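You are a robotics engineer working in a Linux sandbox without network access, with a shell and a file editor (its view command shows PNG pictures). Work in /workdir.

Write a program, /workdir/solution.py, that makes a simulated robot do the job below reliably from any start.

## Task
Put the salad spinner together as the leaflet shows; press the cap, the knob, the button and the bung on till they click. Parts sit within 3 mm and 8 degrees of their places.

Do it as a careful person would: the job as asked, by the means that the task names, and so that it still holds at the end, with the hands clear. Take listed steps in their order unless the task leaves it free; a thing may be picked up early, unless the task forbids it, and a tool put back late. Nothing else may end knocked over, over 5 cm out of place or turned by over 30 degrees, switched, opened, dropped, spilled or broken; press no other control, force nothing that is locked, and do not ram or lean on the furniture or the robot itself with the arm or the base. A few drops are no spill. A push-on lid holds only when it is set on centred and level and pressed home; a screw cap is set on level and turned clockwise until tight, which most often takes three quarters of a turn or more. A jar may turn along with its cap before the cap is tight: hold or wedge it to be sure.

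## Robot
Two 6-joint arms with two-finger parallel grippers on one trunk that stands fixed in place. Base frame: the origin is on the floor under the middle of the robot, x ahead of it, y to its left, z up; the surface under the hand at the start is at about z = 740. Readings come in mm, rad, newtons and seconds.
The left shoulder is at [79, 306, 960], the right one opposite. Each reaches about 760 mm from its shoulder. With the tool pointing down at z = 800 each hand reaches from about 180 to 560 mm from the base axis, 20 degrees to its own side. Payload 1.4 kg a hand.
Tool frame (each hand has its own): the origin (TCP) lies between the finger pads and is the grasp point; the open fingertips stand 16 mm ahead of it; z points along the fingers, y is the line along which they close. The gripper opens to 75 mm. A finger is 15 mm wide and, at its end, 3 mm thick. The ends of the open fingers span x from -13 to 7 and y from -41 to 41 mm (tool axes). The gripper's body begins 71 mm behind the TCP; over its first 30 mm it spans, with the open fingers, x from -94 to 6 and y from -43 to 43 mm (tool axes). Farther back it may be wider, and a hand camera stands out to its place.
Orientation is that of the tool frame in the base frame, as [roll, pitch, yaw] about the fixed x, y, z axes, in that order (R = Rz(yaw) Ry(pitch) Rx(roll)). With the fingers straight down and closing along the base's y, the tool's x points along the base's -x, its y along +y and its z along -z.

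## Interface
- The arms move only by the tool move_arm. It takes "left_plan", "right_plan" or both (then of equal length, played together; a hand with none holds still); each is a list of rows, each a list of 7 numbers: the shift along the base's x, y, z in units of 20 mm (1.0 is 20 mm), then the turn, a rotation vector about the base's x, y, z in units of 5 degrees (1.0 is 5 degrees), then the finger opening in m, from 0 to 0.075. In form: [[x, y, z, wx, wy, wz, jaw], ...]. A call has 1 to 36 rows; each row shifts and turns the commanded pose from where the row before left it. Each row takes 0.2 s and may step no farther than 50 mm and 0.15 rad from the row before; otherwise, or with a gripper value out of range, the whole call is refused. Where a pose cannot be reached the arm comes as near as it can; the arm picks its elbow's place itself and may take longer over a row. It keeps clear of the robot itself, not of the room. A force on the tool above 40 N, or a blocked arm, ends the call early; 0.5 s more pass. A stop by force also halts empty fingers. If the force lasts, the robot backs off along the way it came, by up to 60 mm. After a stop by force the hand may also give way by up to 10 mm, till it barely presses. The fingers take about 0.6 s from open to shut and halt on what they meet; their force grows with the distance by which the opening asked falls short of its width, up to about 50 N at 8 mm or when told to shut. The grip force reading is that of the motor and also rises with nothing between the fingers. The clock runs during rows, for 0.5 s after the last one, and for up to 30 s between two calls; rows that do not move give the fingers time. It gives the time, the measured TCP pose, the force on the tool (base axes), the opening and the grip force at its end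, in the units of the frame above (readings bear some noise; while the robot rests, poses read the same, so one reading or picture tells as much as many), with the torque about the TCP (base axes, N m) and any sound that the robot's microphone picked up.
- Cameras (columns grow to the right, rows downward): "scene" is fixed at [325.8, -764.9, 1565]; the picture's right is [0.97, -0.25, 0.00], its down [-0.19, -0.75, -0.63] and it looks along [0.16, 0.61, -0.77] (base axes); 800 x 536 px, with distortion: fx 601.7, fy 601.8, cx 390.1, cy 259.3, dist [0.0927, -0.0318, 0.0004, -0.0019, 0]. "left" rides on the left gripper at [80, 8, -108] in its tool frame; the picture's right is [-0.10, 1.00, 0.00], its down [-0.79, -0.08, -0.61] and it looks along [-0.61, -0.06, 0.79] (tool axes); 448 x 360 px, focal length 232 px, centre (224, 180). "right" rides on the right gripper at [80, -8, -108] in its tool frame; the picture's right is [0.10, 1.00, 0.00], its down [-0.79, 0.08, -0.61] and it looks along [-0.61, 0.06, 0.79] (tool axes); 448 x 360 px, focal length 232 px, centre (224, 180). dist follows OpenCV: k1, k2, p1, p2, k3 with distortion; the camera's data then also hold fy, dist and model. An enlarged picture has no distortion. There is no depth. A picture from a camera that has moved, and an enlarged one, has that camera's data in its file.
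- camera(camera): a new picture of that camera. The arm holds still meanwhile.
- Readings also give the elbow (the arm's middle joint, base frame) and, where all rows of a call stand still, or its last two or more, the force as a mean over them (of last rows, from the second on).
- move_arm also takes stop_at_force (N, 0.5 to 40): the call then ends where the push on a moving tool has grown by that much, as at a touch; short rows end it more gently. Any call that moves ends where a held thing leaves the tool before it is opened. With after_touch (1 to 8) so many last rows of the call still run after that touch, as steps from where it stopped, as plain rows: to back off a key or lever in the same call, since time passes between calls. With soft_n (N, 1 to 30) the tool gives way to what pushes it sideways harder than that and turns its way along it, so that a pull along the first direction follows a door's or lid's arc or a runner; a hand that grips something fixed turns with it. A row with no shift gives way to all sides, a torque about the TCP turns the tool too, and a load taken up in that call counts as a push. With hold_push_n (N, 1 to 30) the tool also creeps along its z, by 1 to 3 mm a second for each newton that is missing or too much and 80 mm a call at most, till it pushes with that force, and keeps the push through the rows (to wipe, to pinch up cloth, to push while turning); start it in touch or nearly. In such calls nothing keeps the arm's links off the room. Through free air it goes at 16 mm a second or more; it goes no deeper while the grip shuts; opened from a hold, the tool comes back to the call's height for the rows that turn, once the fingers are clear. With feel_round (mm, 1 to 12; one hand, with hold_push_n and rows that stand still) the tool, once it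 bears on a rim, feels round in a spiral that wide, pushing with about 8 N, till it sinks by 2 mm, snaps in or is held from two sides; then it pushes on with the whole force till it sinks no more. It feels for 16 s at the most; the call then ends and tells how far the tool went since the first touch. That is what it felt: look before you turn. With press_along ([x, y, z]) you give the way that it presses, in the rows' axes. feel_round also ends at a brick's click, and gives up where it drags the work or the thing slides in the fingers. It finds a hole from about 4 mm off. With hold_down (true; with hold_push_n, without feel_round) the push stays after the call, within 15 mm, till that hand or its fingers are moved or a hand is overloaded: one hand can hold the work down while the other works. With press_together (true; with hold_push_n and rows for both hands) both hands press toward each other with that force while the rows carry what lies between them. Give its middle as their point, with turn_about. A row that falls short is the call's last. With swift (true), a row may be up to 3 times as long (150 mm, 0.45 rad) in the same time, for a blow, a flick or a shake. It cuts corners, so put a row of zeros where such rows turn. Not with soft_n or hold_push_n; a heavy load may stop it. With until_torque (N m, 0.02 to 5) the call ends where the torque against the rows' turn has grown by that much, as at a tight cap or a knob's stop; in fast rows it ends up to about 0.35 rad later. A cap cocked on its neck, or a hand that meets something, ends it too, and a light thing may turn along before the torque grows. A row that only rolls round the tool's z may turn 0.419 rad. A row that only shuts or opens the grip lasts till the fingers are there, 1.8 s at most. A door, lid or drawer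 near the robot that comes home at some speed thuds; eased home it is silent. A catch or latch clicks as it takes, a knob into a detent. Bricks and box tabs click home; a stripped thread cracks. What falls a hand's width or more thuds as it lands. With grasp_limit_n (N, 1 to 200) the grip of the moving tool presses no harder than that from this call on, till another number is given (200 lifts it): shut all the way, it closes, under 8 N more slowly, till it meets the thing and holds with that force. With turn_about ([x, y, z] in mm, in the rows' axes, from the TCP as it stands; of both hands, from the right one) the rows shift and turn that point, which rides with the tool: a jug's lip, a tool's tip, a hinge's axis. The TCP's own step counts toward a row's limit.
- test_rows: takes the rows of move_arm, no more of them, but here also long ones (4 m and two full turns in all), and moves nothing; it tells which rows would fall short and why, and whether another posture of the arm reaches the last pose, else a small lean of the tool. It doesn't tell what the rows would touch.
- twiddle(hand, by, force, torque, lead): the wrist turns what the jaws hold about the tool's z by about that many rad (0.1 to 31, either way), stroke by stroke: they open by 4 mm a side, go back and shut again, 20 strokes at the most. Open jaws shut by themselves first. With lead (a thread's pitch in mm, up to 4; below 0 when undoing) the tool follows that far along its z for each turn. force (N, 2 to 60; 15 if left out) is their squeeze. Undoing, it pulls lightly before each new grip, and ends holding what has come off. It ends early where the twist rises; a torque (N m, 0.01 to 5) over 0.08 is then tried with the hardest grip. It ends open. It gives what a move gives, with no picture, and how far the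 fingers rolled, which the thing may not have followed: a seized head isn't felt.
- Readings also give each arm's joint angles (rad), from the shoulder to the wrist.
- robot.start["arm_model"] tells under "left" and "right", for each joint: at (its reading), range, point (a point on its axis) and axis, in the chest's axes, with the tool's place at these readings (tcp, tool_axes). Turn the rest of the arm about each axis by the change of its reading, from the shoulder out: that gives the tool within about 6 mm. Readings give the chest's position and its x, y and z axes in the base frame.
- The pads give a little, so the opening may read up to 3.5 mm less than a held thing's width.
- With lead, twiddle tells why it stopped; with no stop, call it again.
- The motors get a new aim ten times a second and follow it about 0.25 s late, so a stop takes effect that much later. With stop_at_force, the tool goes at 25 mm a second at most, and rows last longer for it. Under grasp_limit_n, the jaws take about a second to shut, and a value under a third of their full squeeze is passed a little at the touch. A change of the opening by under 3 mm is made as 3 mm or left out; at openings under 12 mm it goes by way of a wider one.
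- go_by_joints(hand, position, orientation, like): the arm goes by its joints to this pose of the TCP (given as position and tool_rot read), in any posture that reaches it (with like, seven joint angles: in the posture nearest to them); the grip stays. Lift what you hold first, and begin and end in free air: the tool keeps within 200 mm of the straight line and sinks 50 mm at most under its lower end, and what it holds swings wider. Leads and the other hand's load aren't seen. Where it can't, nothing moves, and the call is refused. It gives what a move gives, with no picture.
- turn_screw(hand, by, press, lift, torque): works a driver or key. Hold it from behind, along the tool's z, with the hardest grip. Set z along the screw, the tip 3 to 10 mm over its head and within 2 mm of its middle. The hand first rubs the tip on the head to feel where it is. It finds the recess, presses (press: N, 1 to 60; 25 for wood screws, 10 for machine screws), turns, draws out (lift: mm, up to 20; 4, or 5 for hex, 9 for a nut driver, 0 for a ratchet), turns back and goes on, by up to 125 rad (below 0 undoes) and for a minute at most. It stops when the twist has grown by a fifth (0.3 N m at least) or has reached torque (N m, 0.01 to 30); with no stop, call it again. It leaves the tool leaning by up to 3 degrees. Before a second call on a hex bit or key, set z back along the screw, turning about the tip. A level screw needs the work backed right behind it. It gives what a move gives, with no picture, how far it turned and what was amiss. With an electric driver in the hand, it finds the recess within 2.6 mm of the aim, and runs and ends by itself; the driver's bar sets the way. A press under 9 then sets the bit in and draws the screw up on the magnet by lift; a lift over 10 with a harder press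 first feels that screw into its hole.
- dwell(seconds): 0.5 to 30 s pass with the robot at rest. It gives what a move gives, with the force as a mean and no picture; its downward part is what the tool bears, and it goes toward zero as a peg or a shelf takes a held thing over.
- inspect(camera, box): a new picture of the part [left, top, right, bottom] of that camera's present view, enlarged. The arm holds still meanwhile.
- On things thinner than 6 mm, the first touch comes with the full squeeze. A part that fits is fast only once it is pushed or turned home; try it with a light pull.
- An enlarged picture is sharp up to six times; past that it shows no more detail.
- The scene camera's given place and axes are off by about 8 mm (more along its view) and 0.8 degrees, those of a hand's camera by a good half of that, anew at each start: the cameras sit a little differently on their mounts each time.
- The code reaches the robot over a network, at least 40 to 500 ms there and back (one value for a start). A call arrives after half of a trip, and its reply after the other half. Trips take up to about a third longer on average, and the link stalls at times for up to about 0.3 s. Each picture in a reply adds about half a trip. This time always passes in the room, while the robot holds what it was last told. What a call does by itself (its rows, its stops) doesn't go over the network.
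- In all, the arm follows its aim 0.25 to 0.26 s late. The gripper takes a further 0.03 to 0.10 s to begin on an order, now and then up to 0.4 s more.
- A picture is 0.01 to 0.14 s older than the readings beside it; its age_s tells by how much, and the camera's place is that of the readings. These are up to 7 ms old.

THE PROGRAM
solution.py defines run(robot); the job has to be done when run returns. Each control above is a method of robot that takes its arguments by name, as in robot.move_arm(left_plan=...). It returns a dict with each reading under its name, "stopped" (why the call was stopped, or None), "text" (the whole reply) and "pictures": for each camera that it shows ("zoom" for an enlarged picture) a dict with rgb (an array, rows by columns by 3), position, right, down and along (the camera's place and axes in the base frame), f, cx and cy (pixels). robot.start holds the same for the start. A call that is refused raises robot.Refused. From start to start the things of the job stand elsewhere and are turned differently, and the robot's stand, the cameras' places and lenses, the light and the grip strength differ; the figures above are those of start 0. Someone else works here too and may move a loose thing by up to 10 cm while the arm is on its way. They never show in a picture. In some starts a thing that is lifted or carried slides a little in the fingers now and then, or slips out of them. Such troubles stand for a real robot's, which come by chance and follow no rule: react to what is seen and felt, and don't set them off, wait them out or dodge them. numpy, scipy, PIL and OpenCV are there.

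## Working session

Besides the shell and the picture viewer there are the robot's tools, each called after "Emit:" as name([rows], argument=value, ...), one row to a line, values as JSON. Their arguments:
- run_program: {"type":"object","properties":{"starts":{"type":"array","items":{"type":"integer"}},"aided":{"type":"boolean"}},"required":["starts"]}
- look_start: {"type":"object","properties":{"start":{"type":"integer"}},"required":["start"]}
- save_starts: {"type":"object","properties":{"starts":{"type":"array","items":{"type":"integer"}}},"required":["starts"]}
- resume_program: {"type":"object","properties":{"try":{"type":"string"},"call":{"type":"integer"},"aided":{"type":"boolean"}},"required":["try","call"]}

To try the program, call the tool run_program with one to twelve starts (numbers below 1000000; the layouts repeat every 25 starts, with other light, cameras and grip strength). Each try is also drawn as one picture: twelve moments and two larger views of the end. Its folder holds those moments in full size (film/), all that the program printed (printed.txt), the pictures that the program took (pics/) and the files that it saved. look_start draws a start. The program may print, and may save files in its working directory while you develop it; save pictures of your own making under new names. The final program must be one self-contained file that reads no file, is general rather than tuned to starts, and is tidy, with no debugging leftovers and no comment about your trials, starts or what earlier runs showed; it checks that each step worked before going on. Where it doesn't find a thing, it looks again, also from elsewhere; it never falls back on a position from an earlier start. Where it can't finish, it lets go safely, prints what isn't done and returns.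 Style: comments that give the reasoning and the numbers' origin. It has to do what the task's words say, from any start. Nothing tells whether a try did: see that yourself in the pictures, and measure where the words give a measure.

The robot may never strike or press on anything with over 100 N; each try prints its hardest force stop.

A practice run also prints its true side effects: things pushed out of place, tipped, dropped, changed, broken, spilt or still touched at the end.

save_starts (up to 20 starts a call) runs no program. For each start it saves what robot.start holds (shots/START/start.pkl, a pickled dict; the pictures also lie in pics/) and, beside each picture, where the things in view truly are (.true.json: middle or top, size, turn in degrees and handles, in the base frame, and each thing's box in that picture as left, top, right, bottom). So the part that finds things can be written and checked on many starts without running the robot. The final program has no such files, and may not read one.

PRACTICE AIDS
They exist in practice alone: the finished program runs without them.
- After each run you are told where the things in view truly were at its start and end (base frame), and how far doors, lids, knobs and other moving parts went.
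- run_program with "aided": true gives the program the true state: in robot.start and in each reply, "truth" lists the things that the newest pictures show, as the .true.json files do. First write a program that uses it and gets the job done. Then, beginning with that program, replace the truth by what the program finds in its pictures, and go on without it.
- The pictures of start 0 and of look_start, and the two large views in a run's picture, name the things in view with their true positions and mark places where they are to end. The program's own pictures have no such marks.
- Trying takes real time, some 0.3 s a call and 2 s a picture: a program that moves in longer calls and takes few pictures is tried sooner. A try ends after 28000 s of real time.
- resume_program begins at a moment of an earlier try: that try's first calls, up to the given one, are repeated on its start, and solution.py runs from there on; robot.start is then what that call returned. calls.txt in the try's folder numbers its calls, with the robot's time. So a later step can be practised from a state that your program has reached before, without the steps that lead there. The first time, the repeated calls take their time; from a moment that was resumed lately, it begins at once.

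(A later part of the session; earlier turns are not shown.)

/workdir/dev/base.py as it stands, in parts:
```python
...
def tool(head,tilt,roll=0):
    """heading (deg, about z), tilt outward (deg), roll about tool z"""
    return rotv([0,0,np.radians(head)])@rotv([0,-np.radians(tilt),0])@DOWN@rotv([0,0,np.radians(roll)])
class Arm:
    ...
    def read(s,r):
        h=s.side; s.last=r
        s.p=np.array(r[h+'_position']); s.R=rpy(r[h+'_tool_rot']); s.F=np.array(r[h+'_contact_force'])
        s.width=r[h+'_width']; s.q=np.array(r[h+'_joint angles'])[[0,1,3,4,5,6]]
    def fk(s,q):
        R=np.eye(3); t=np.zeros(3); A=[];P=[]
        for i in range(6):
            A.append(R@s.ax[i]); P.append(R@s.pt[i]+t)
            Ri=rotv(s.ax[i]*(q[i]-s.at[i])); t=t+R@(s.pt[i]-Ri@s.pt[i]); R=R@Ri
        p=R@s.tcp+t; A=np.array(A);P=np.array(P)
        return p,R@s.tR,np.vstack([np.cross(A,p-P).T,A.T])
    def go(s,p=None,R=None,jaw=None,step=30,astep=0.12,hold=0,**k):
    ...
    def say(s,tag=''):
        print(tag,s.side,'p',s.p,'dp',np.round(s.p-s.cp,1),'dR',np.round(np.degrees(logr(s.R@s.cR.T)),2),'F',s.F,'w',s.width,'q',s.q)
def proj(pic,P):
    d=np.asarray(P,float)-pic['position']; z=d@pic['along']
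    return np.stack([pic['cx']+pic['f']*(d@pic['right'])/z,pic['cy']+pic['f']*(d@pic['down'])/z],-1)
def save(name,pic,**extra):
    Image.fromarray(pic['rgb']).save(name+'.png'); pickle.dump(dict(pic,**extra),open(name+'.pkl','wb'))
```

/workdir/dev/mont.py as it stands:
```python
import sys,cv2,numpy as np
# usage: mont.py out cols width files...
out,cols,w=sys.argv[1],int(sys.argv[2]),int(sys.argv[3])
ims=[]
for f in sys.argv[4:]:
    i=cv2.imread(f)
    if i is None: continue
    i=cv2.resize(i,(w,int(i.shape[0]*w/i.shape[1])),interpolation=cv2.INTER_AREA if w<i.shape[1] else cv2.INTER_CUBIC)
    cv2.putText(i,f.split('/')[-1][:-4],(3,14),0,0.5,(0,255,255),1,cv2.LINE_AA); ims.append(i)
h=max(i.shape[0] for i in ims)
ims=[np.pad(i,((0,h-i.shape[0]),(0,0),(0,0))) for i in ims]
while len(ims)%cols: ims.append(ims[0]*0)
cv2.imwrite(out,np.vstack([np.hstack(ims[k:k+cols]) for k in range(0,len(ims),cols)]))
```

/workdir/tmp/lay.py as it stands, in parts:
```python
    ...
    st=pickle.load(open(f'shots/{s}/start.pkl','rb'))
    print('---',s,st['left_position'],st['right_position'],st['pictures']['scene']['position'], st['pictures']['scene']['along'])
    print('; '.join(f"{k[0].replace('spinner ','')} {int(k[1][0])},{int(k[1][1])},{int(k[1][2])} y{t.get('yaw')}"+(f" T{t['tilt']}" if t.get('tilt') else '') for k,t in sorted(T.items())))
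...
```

View /workdir/tmp/m.png

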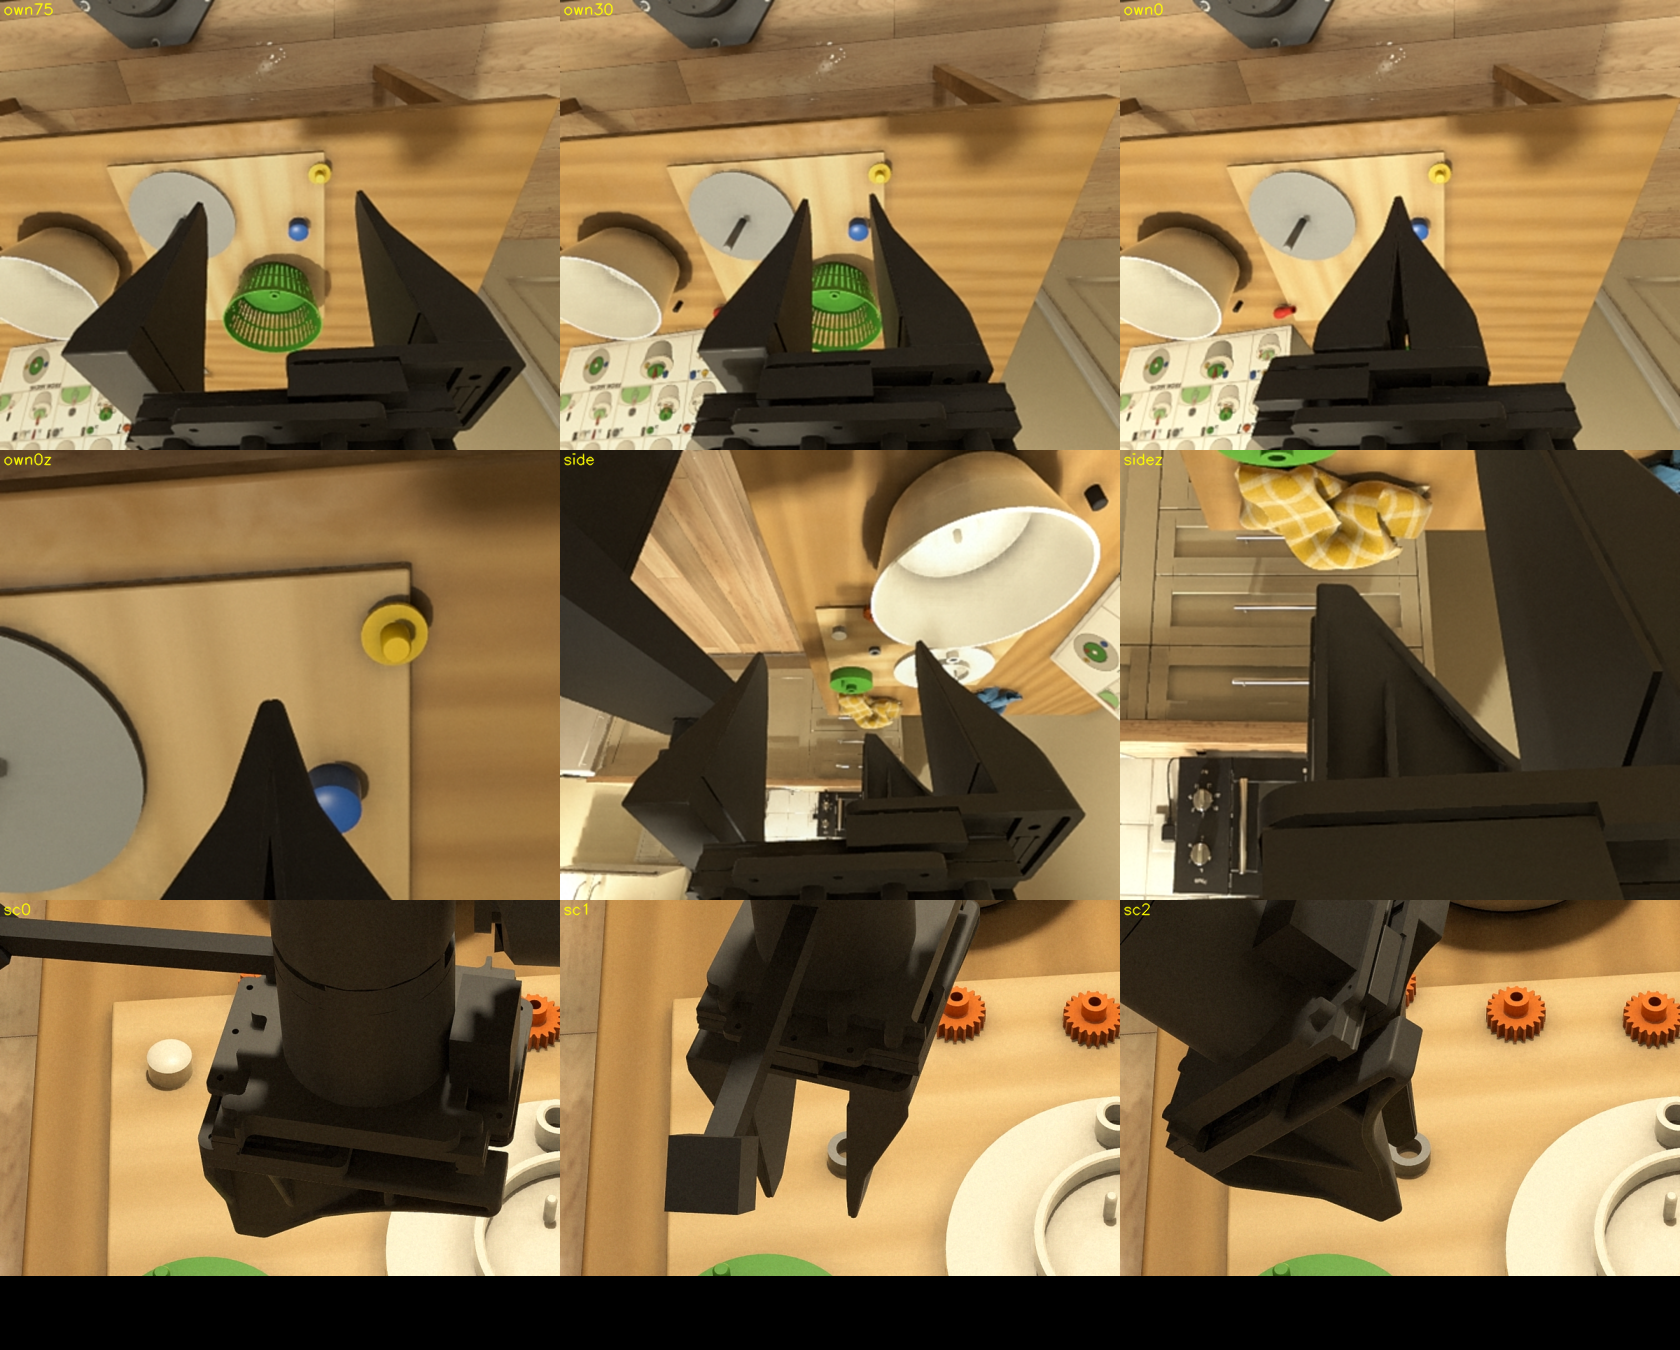

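```bash
cd /workdir && cat >> dev/base.py <<'EOF'

LIM=np.array([[-2.583,3.019],[-1.536,2.059],[0.035,3.054],[-1.536,1.536],[0.035,3.107],[-2.059,2.059]])
def ik(side,p,R):
    s=1 if side=='left' else -1
    W=p-R@np.array([44.,0,165.5])-[60,300*s,960]
    a=np.arctan2(W[1],W[0]); e=np.array([np.cos(a),np.sin(a),0]); n=np.array([-e[1],e[0],0])
    z=R[:,2]; phi=np.arctan2(z@e,z[2])%(2*np.pi)   # hand link pitch from vertical up
    j6=np.arccos(np.clip(-(z@n),-1,1))
    r=np.hypot(W[0],W[1])-20-74*np.sin(phi); h=W[2]-74*np.cos(phi)
    d=np.hypot(r,h); c=(d*d-264**2-252.2**2)/(2*264*252.2)
    if abs(c)>1: return None
    b=np.arccos(c); j2=np.arctan2(r,h)-np.arctan2(252.2*np.sin(b),264+252.2*np.cos(b))
    j4=b+0.2402; j5=phi-j2-j4
    x0=e*np.cos(phi)-np.array([0,0,1])*np.sin(phi)
    j7=np.arctan2(np.cross(x0,R[:,0])@z,x0@R[:,0])
    return np.array([-s*a,j2,j4,j5,np.pi/2+s*(np.pi/2-j6) if False else (j6 if s>0 else np.pi-j6),-s*j7])
EOF
cat > tmp/t_ik.py <<'EOF'
import sys; sys.path.insert(0,'/workdir/dev')
from base import *
np.set_printoptions(precision=3,suppress=True,linewidth=150)
st=pickle.load(open('shots/1/start.pkl','rb'))
rng=np.random.default_rng(0)
for side in('left','right'):
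    a=Arm(None,side,st)
    for k in range(5):
        q=a.at+rng.normal(0,.4,6)*[1,.5,.5,1,1,2]*(k>0)
        p,R,J=a.fk(q); print(side,q,ik(side,p,R)-q)
a=Arm(None,'left',st)
for q,p in (([-0.002,0.213,1.939,0.51,1.548,-0.024],[445.1,298.1,900.6]),([0.351,0.284,1.574,1.089,1.089,-1.159],[397.7,132.1,962.8])):
    print(a.fk(np.array(q))[0],p)
EOF
python3 tmp/t_ik.py
```

```text
left [-0.478  0.086  1.649  1.416  1.578 -0.469] [ 0.    -0.     0.003 -0.003  0.     0.   ]
left [ 0.044  0.275  1.508  0.909  1.329 -0.436] [ 0.001  0.001  0.001 -0.002  0.     0.001]
left [-1.408  0.042  1.4    1.123  1.36  -0.722] [ 0.001  0.001  0.002 -0.003  0.     0.001]
left [-0.313  0.294  1.623  1.962  1.312 -0.188] [ 0.001 -0.001  0.004 -0.003 -0.     0.001]
left [-0.117  0.105  1.5    1.047  1.395 -0.293] [ 0.001  0.001  0.001 -0.003  0.     0.   ]
right [0.293 0.248 1.522 1.365 1.564 0.282] [ 0.    -0.     0.003 -0.003 -0.     0.   ]
right [0.031 0.222 1.679 1.962 1.06  1.493] [ 0.002 -0.001  0.004 -0.003 -0.001  0.002]
right [0.831 0.404 1.575 1.239 2.147 1.85 ] [-0.001  0.     0.002 -0.003 -0.    -0.001]
right [1.013 0.511 1.594 0.882 1.562 0.807] [ 0.     0.001  0.001 -0.003 -0.     0.   ]
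right [-0.223  0.327  1.608  1.643  1.09  -0.247] [ 0.001 -0.001  0.004 -0.004 -0.001  0.001]
[445.413 298.003 900.251] [445.1, 298.1, 900.6]
[397.985 132.245 962.689] [397.7, 132.1, 962.8]
```

```bash
cd /workdir && cat >> dev/base.py <<'EOF'

SH={'left':np.array([60,300.]),'right':np.array([60,-300.])}
def margin(side,p,R):
    q=ik(side,np.asarray(p,float),R)
    if q is None: return -1
    return min(np.min(q-LIM[:,0]),np.min(LIM[:,1]-q),q[2]-0.55)
def radial(side,P): d=np.asarray(P)[:2]-SH[side]; return np.degrees(np.arctan2(d[1],d[0]))
def viewpose(side,P,dist,head,tilt,off=37.6):
    R=tool(head,tilt); d=np.array([-np.sin(np.radians(off)),0,np.cos(np.radians(off))])
    cam=np.array([80,8 if side=='left' else -8,-108.])
    return np.asarray(P,float)-R@(cam+dist*d),R
EOF
cat > solution.py <<'EOF'
import sys; sys.path.insert(0,'/workdir/dev')
from base import *
def run(robot):
    A={'left':Arm(robot,'left'),'right':Arm(robot,'right')}
    T=robot.start['truth']; n=0
    for i,t in enumerate(T):
        if 'board' in t['name']: continue
        P=np.array(t['centre']); side='left' if P[1]>0 else 'right'; a=A[side]
        big=t['size'][0]>60; nm=t['name'].replace(' ','_')+str(i)
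        views=[(30,37.6,330 if big else 210),(0,15,260 if big else 200)]
        for k,(tilt,off,dist) in enumerate(views):
            for dt in range(0,40,5):
                p,R=viewpose(side,P,dist,radial(side,P),tilt+dt,off)
                if margin(side,p,R)>0.05: break
            else: print('no view',nm); continue
            if p[2]<870:
                near=np.hypot(p[0]-508,p[1]-40)<170 or np.hypot(p[0]-586,p[1]-380)<150 or np.hypot(p[0]-430,p[1]-256)<100
                if near:
                    p,R=viewpose(side,P,dist+130,radial(side,P),tilt+dt,off)
            a.go([a.cp[0],a.cp[1],max(a.cp[2],900)]) if margin(side,[a.cp[0],a.cp[1],900],a.cR)>0 else None
            a.go([p[0],p[1],max(p[2],880)],R) if margin(side,[p[0],p[1],max(p[2],880)],R)>0 else None
            a.go(p,R,hold=3); a.say(nm)
            r=robot.camera(camera=side); pic=r['pictures'][side]
            save(f'w_{nm}_{k}',pic,p=a.p,R=a.R,q=a.q,truth=r.get('truth'),width=a.width)
            tt=[x for x in r['truth'] if x['centre']==t['centre']]
            if n==0: print(r['truth'],); n=1
            u=proj(pic,P)
            if tt and 'box' in tt[0]: b=tt[0]['box']; u=np.array([b[0]+b[2],b[1]+b[3]])/2
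            h=max(45,232*max(t['size'])*0.62/np.linalg.norm(P-pic['position']))
            box=[int(max(0,u[0]-h*1.24)),int(max(0,u[1]-h)),int(min(448,u[0]+h*1.24)),int(min(360,u[1]+h))]
            save(f'z_{nm}_{k}',robot.inspect(camera=side,box=box)['pictures']['zoom'],p=a.p,R=a.R,q=a.q,width=a.width,t=t)
        if side=='left' and P[1]<100: a.go([330,330,950],tool(0,10))
EOF
```

```text
(no output)
```

Emit:
run_program(starts=[1], aided=true)

```text
start 1: the program ran to its end; ended at 179 s after 149 calls; force stops 1, the hardest at 40 N; side effects: none; picture: runs/006_start1/film.png
truly, at the start (base frame, mm): spinner bowl middle [508.0, 40.0, 790.0], turned -90.0 degrees; spinner basket middle [586.0, 380.0, 787.0], turned -90.0 degrees; drive plate middle [430.0, 256.0, 785.0], turned -90.0 degrees; spinner lid middle [570.0, -283.0, 761.0], turned -90.0 degrees; small gear middle [617.0, -115.0, 757.0], turned 20.0 degrees; planet gear middle [573.0, -128.0, 757.0], turned -90.0 degrees; planet gear middle [498.0, -118.0, 757.0], turned -8.0 degrees; planet gear middle [428.0, -91.0, 757.0], turned 43.0 degrees; crank wheel middle [386.0, -325.0, 768.0], turned 119.0 degrees; spacer collar middle [433.0, -208.0, 752.0], turned -90.0 degrees; brake plunger middle [623.0, 69.0, 751.0], turned 112.0 degrees; centre cap middle [373.0, -142.0, 755.0], turned -52.0 degrees; crank knob middle [638.0, 160.0, 754.0], turned -140.0 degrees; brake button middle [453.0, 428.0, 759.0], turned -90.0 degrees; bung middle [367.0, 460.0, 759.0], turned -176.0 degrees; gear board middle [508.0, -238.0, 744.0], turned -90.0 degrees
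truly, at the end (base frame, mm): spinner bowl middle [508.0, 39.0, 790.0], turned -90.0 degrees; spinner basket middle [586.0, 380.0, 787.0], turned -90.0 degrees; drive plate middle [430.0, 256.0, 785.0], turned -90.0 degrees; spinner lid middle [570.0, -283.0, 761.0], turned -90.0 degrees; small gear middle [617.0, -115.0, 757.0], turned 20.0 degrees; planet gear middle [573.0, -128.0, 757.0], turned -90.0 degrees; planet gear middle [498.0, -118.0, 757.0], turned -8.0 degrees; planet gear middle [428.0, -91.0, 757.0], turned 43.0 degrees; crank wheel middle [386.0, -325.0, 768.0], turned 119.0 degrees; spacer collar middle [433.0, -208.0, 752.0], turned -90.0 degrees; brake plunger middle [623.0, 69.0, 751.0], turned 112.0 degrees; centre cap middle [373.0, -142.0, 755.0], turned -52.0 degrees; crank knob middle [638.0, 160.0, 754.0], turned -140.0 degrees; brake button middle [453.0, 428.0, 759.0], turned -90.0 degrees; bung middle [367.0, 460.0, 759.0], turned -176.0 degrees; basket board middle [508.0, 318.0, 744.0], turned -90.0 degrees
14]
planet_gear7 right p [426.7 -81.8 965.4] dp [ 7.4  4.9 -2.4] dR [ 2.12 -4.46  0.39] F [-3.7 -1.8 -2. ] w 75.0 q [0.538 0.777 0.794 1.485 1.578 0.014]
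crank_wheel8 right p [ 259.9 -244.4  899.3] dp [54.6 58.7 59.1] dR [-1.56  6.09  9.85] F [2.6 1.  3.8] w 75.0 q [ 0.323 -0.436  2.496  0.679  1.686  0.197]
crank_wheel8 right p [ 435.9 -260.8  969.3] dp [36.6 57.2 58.2] dR [1.93 2.23 8.56] F [-4.3  0.4 -1.8] w 75.0 q [0.087 0.66  0.997 1.524 1.536 0.014]
spacer_collar9 right p [ 395.  -156.8  837. ] dp [32.7 60.4 58.5] dR [-2.82  2.83  9.13] F [ 1.3 -0.3  0.8] w 75.0 q [4.210e-01 2.650e-01 2.150e+00 2.650e-01 1.606e+00 2.000e-03]
spacer_collar9 right p [ 471.7 -143.4  893.2] dp [13.2 50.1 56. ] dR [ 1.91 -1.67  8.66] F [ 1.4  0.7 -1.1] w 75.0 q [ 0.358  0.878  0.908  1.319  1.548 -0.035]
STOP stopped in row 3 (left hand): the force on the tool passed its limit at 40 N (the readings are from after the stop); the commanded pose is now the measured one
brake_plunger10 left p [458.6 149.2 846.9] dp [0. 0. 0.] dR [0. 0. 0.] F [ 1.8 -0.5 -0.8] w 75.0 q [ 0.361  0.449  1.841  0.389  1.569 -0.007]
brake_plunger10 left p [518.1 101.7 934.6] dp [-0.  -1.7  3.8] dR [-0.62 -0.64 -0.49] F [-4.   1.7 -0.7] w 75.0 q [0.407 0.569 1.316 0.719 1.571 0.012]
centre_cap11 right p [ 315.2 -116.4  827.1] dp [ 9.1 50.4 45.6] dR [-1.59 -3.26  8.93] F [ 0.2 -0.9  1. ] w 75.0 q [6.580e-01 6.600e-02 2.478e+00 4.000e-02 1.634e+00 2.000e-03]
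centre_cap11 right p [404.1 -75.2 887.4] dp [ 9.5 46.9 47.2] dR [ 2.21 -1.95  8.22] F [-0.2 -0.1  1.2] w 75.0 q [ 0.576  0.714  1.215  1.164  1.553 -0.035]
crank_knob12 left p [449.2 196.2 835.4] dp [-1.2 -1.   5.4] dR [-0.6   0.18 -0.36] F [-0.1  0.4  0.9] w 75.0 q [0.258 0.358 2.051 0.209 1.569 0.019]
crank_knob12 left p [527.4 175.3 940.2] dp [-1.7 -2.8  6.4] dR [-0.8  -0.66 -0.36] F [-4.   1.3 -1.4] w 75.0 q [0.258 0.501 1.398 0.703 1.569 0.017]
brake_button13 left p [388.2 396.3 789. ] dp [ 0.1 -2.1  3.5] dR [-0.43 -0.23  0.11] F [-0.1  0.1  0.9] w 75.0 q [-0.286  0.298  2.386 -0.068  1.576  0.03 ]
brake_button13 left p [463.1 424.3 969.1] dp [12.8  5.6 -0.7] dR [ 1.65 -5.25  0.67] F [-2.9 -0.7 -2.2] w 75.0 q [-0.302  0.733  0.853  1.459  1.571  0.024]
bung14 left p [301.9 416.7 805.4] dp [-5.9 -3.5 19.9] dR [ 0.08 -1.08 -0.3 ] F [0.6 0.5 1.2] w 75.0 q [-0.449 -0.012  2.676 -0.063  1.578  0.026]
bung14 left p [391.5 463.8 866.3] dp [-4.2 -2.2 22.1] dR [ 0.83 -1.5   0.58] F [ 0.2 -0.5  1.6] w 75.0 q [-0.463  0.581  1.522  1.007  1.573  0.03 ]
```

```bash
cd /workdir/runs/006_start1; cut -c1-330 printed.txt | head -24; python3 ../../dev/mont.py /workdir/tmp/m.png 5 400 $(ls -tr z_*.png)
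```

```text
spinner_bowl0 left p [345.6 125.5 860.7] dp [-1.1  1.2 -1.5] dR [-0.14  0.32 -0.55] F [-0.2  0.1  1.6] w 75.0 q [0.548 0.07  2.293 0.258 1.574 0.012]
[{'name': 'spinner bowl', 'centre': [508.0, 40.0, 790.0], 'size': [180.0, 180.0, 100.0], 'yaw': -90.0, 'tilt': 0, 'foot_top_z': [740.0, 840.0]}, {'name': 'spinner basket', 'centre': [586.0, 380.0, 787.0], 'size': [156.0, 156.0, 78.0], 'yaw': -90.0, 'tilt': 0, 'foot_top_z': [748.0, 826.0]}, {'name': 'drive plate', 'centre': [430.
spinner_bowl0 left p [482.5  47.7 933.7] dp [-0.1  2.2  2.1] dR [-0.52 -0.5  -0.21] F [-4.7  2.2 -1.8] w 75.0 q [0.538 0.867 0.759 1.239 1.571 0.009]
spinner_basket1 left p [287.7 325.7 910.5] dp [-0.9 -1.   1.7] dR [-0.17  0.59 -0.52] F [1.4 0.7 2.2] w 75.0 q [-0.108 -0.457  2.489  0.597  1.587  0.031]
spinner_basket1 left p [549.5 370.5 929.1] dp [-1.1  4.   3.2] dR [ 0.29 -0.59  0.62] F [-6.4 -1.5 -1.7] w 75.0 q [-0.141  0.747  1.002  1.033  1.58   0.017]
drive_plate2 left p [273.7 278.7 862.7] dp [25.2  9.2  5.5] dR [-0.28  1.45  1.12] F [-0.3  0.1  1.4] w 75.0 q [ 0.093 -0.436  2.674  0.403  1.562  0.   ]
drive_plate2 left p [466.3 257.7 909. ] dp [ 24.6  11.1 -19.1] dR [0.13 0.39 1.19] F [-4.   0.6 -1.1] w 75.0 q [0.105 0.761 1.059 1.328 1.573 0.005]
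spinner_lid3 right p [ 386.8 -283.1  835.3] dp [-1.2 -2.   2.1] dR [-0.09  0.49 -0.55] F [-0.4  0.   0.8] w 75.0 q [0.058 0.11  2.368 0.147 1.588 0.028]
spinner_lid3 right p [ 546.8 -275.1  903. ] dp [1.8 0.7 0.4] dR [-0.18 -0.48 -0.44] F [-5.3  0.2 -1.3] w 75.0 q [0.052 0.822 0.962 1.087 1.581 0.024]
small_gear4 right p [ 545.6 -128.3  785.1] dp [-1.6  1.4  1.6] dR [ 0.16  0.57 -0.05] F [ 0.2 -0.5  0.3] w 75.0 q [0.339 0.829 1.489 0.309 1.576 0.021]
small_gear4 right p [ 594.9 -114.3  848.2] dp [-2.4 -1.2  3.3] dR [ 0.19  0.46 -0.39] F [-1.7  0.   0.8] w 75.0 q [0.333 0.956 0.988 0.681 1.576 0.019]
planet_gear5 right p [ 500.9 -142.2  784.6] dp [-2.4  0.7  1.1] dR [ 0.14  0.45 -0.01] F [0.  0.5 1.6] w 75.0 q [0.344 0.677 1.772 0.176 1.576 0.021]
planet_gear5 right p [ 567.2 -123.   848.3] dp [-0.8 -1.8  1.6] dR [ 0.03  0.19 -0.31] F [-0.9 -0.2  1.2] w 75.0 q [0.335 1.021 0.822 0.951 1.574 0.016]
planet_gear6 right p [ 426.1 -138.6  785. ] dp [-3.4 -0.8  1.5] dR [-0.11  0.73  0.38] F [-0.8 -0.6  1.7] w 75.0 q [0.415 0.48  2.114 0.035 1.576 0.016]
planet_gear6 right p [ 458.5 -126.8  964.1] dp [ 2.3 -0.1  0.5] dR [-0.01 -0.22  0.14] F [-4.1 -0.9 -1.9] w 75.0 q [0.41  0.684 0.951 1.328 1.574 0.014]
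planet_gear7 right p [ 361.6 -118.8  784.2] dp [-0.8  0.2  0.7] dR [-0.32  0.72  0.57] F [1.1 0.1 0.7] w 75.0 q [ 0.543  0.349  2.332 -0.047  1.578  0.014]
planet_gear7 right p [426.7 -81.8 965.4] dp [ 7.4  4.9 -2.4] dR [ 2.12 -4.46  0.39] F [-3.7 -1.8 -2. ] w 75.0 q [0.538 0.777 0.794 1.485 1.578 0.014]
crank_wheel8 right p [ 259.9 -244.4  899.3] dp [54.6 58.7 59.1] dR [-1.56  6.09  9.85] F [2.6 1.  3.8] w 75.0 q [ 0.323 -0.436  2.496  0.679  1.686  0.197]
crank_wheel8 right p [ 435.9 -260.8  969.3] dp [36.6 57.2 58.2] dR [1.93 2.23 8.56] F [-4.3  0.4 -1.8] w 75.0 q [0.087 0.66  0.997 1.524 1.536 0.014]
spacer_collar9 right p [ 395.  -156.8  837. ] dp [32.7 60.4 58.5] dR [-2.82  2.83  9.13] F [ 1.3 -0.3  0.8] w 75.0 q [4.210e-01 2.650e-01 2.150e+00 2.650e-01 1.606e+00 2.000e-03]
spacer_collar9 right p [ 471.7 -143.4  893.2] dp [13.2 50.1 56. ] dR [ 1.91 -1.67  8.66] F [ 1.4  0.7 -1.1] w 75.0 q [ 0.358  0.878  0.908  1.319  1.548 -0.035]
STOP stopped in row 3 (left hand): the force on the tool passed its limit at 40 N (the readings are from after the stop); the commanded pose is now the measured one
brake_plunger10 left p [458.6 149.2 846.9] dp [0. 0. 0.] dR [0. 0. 0.] F [ 1.8 -0.5 -0.8] w 75.0 q [ 0.361  0.449  1.841  0.389  1.569 -0.007]
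brake_plunger10 left p [518.1 101.7 934.6] dp [-0.  -1.7  3.8] dR [-0.62 -0.64 -0.49] F [-4.   1.7 -0.7] w 75.0 q [0.407 0.569 1.316 0.719 1.571 0.012]
```

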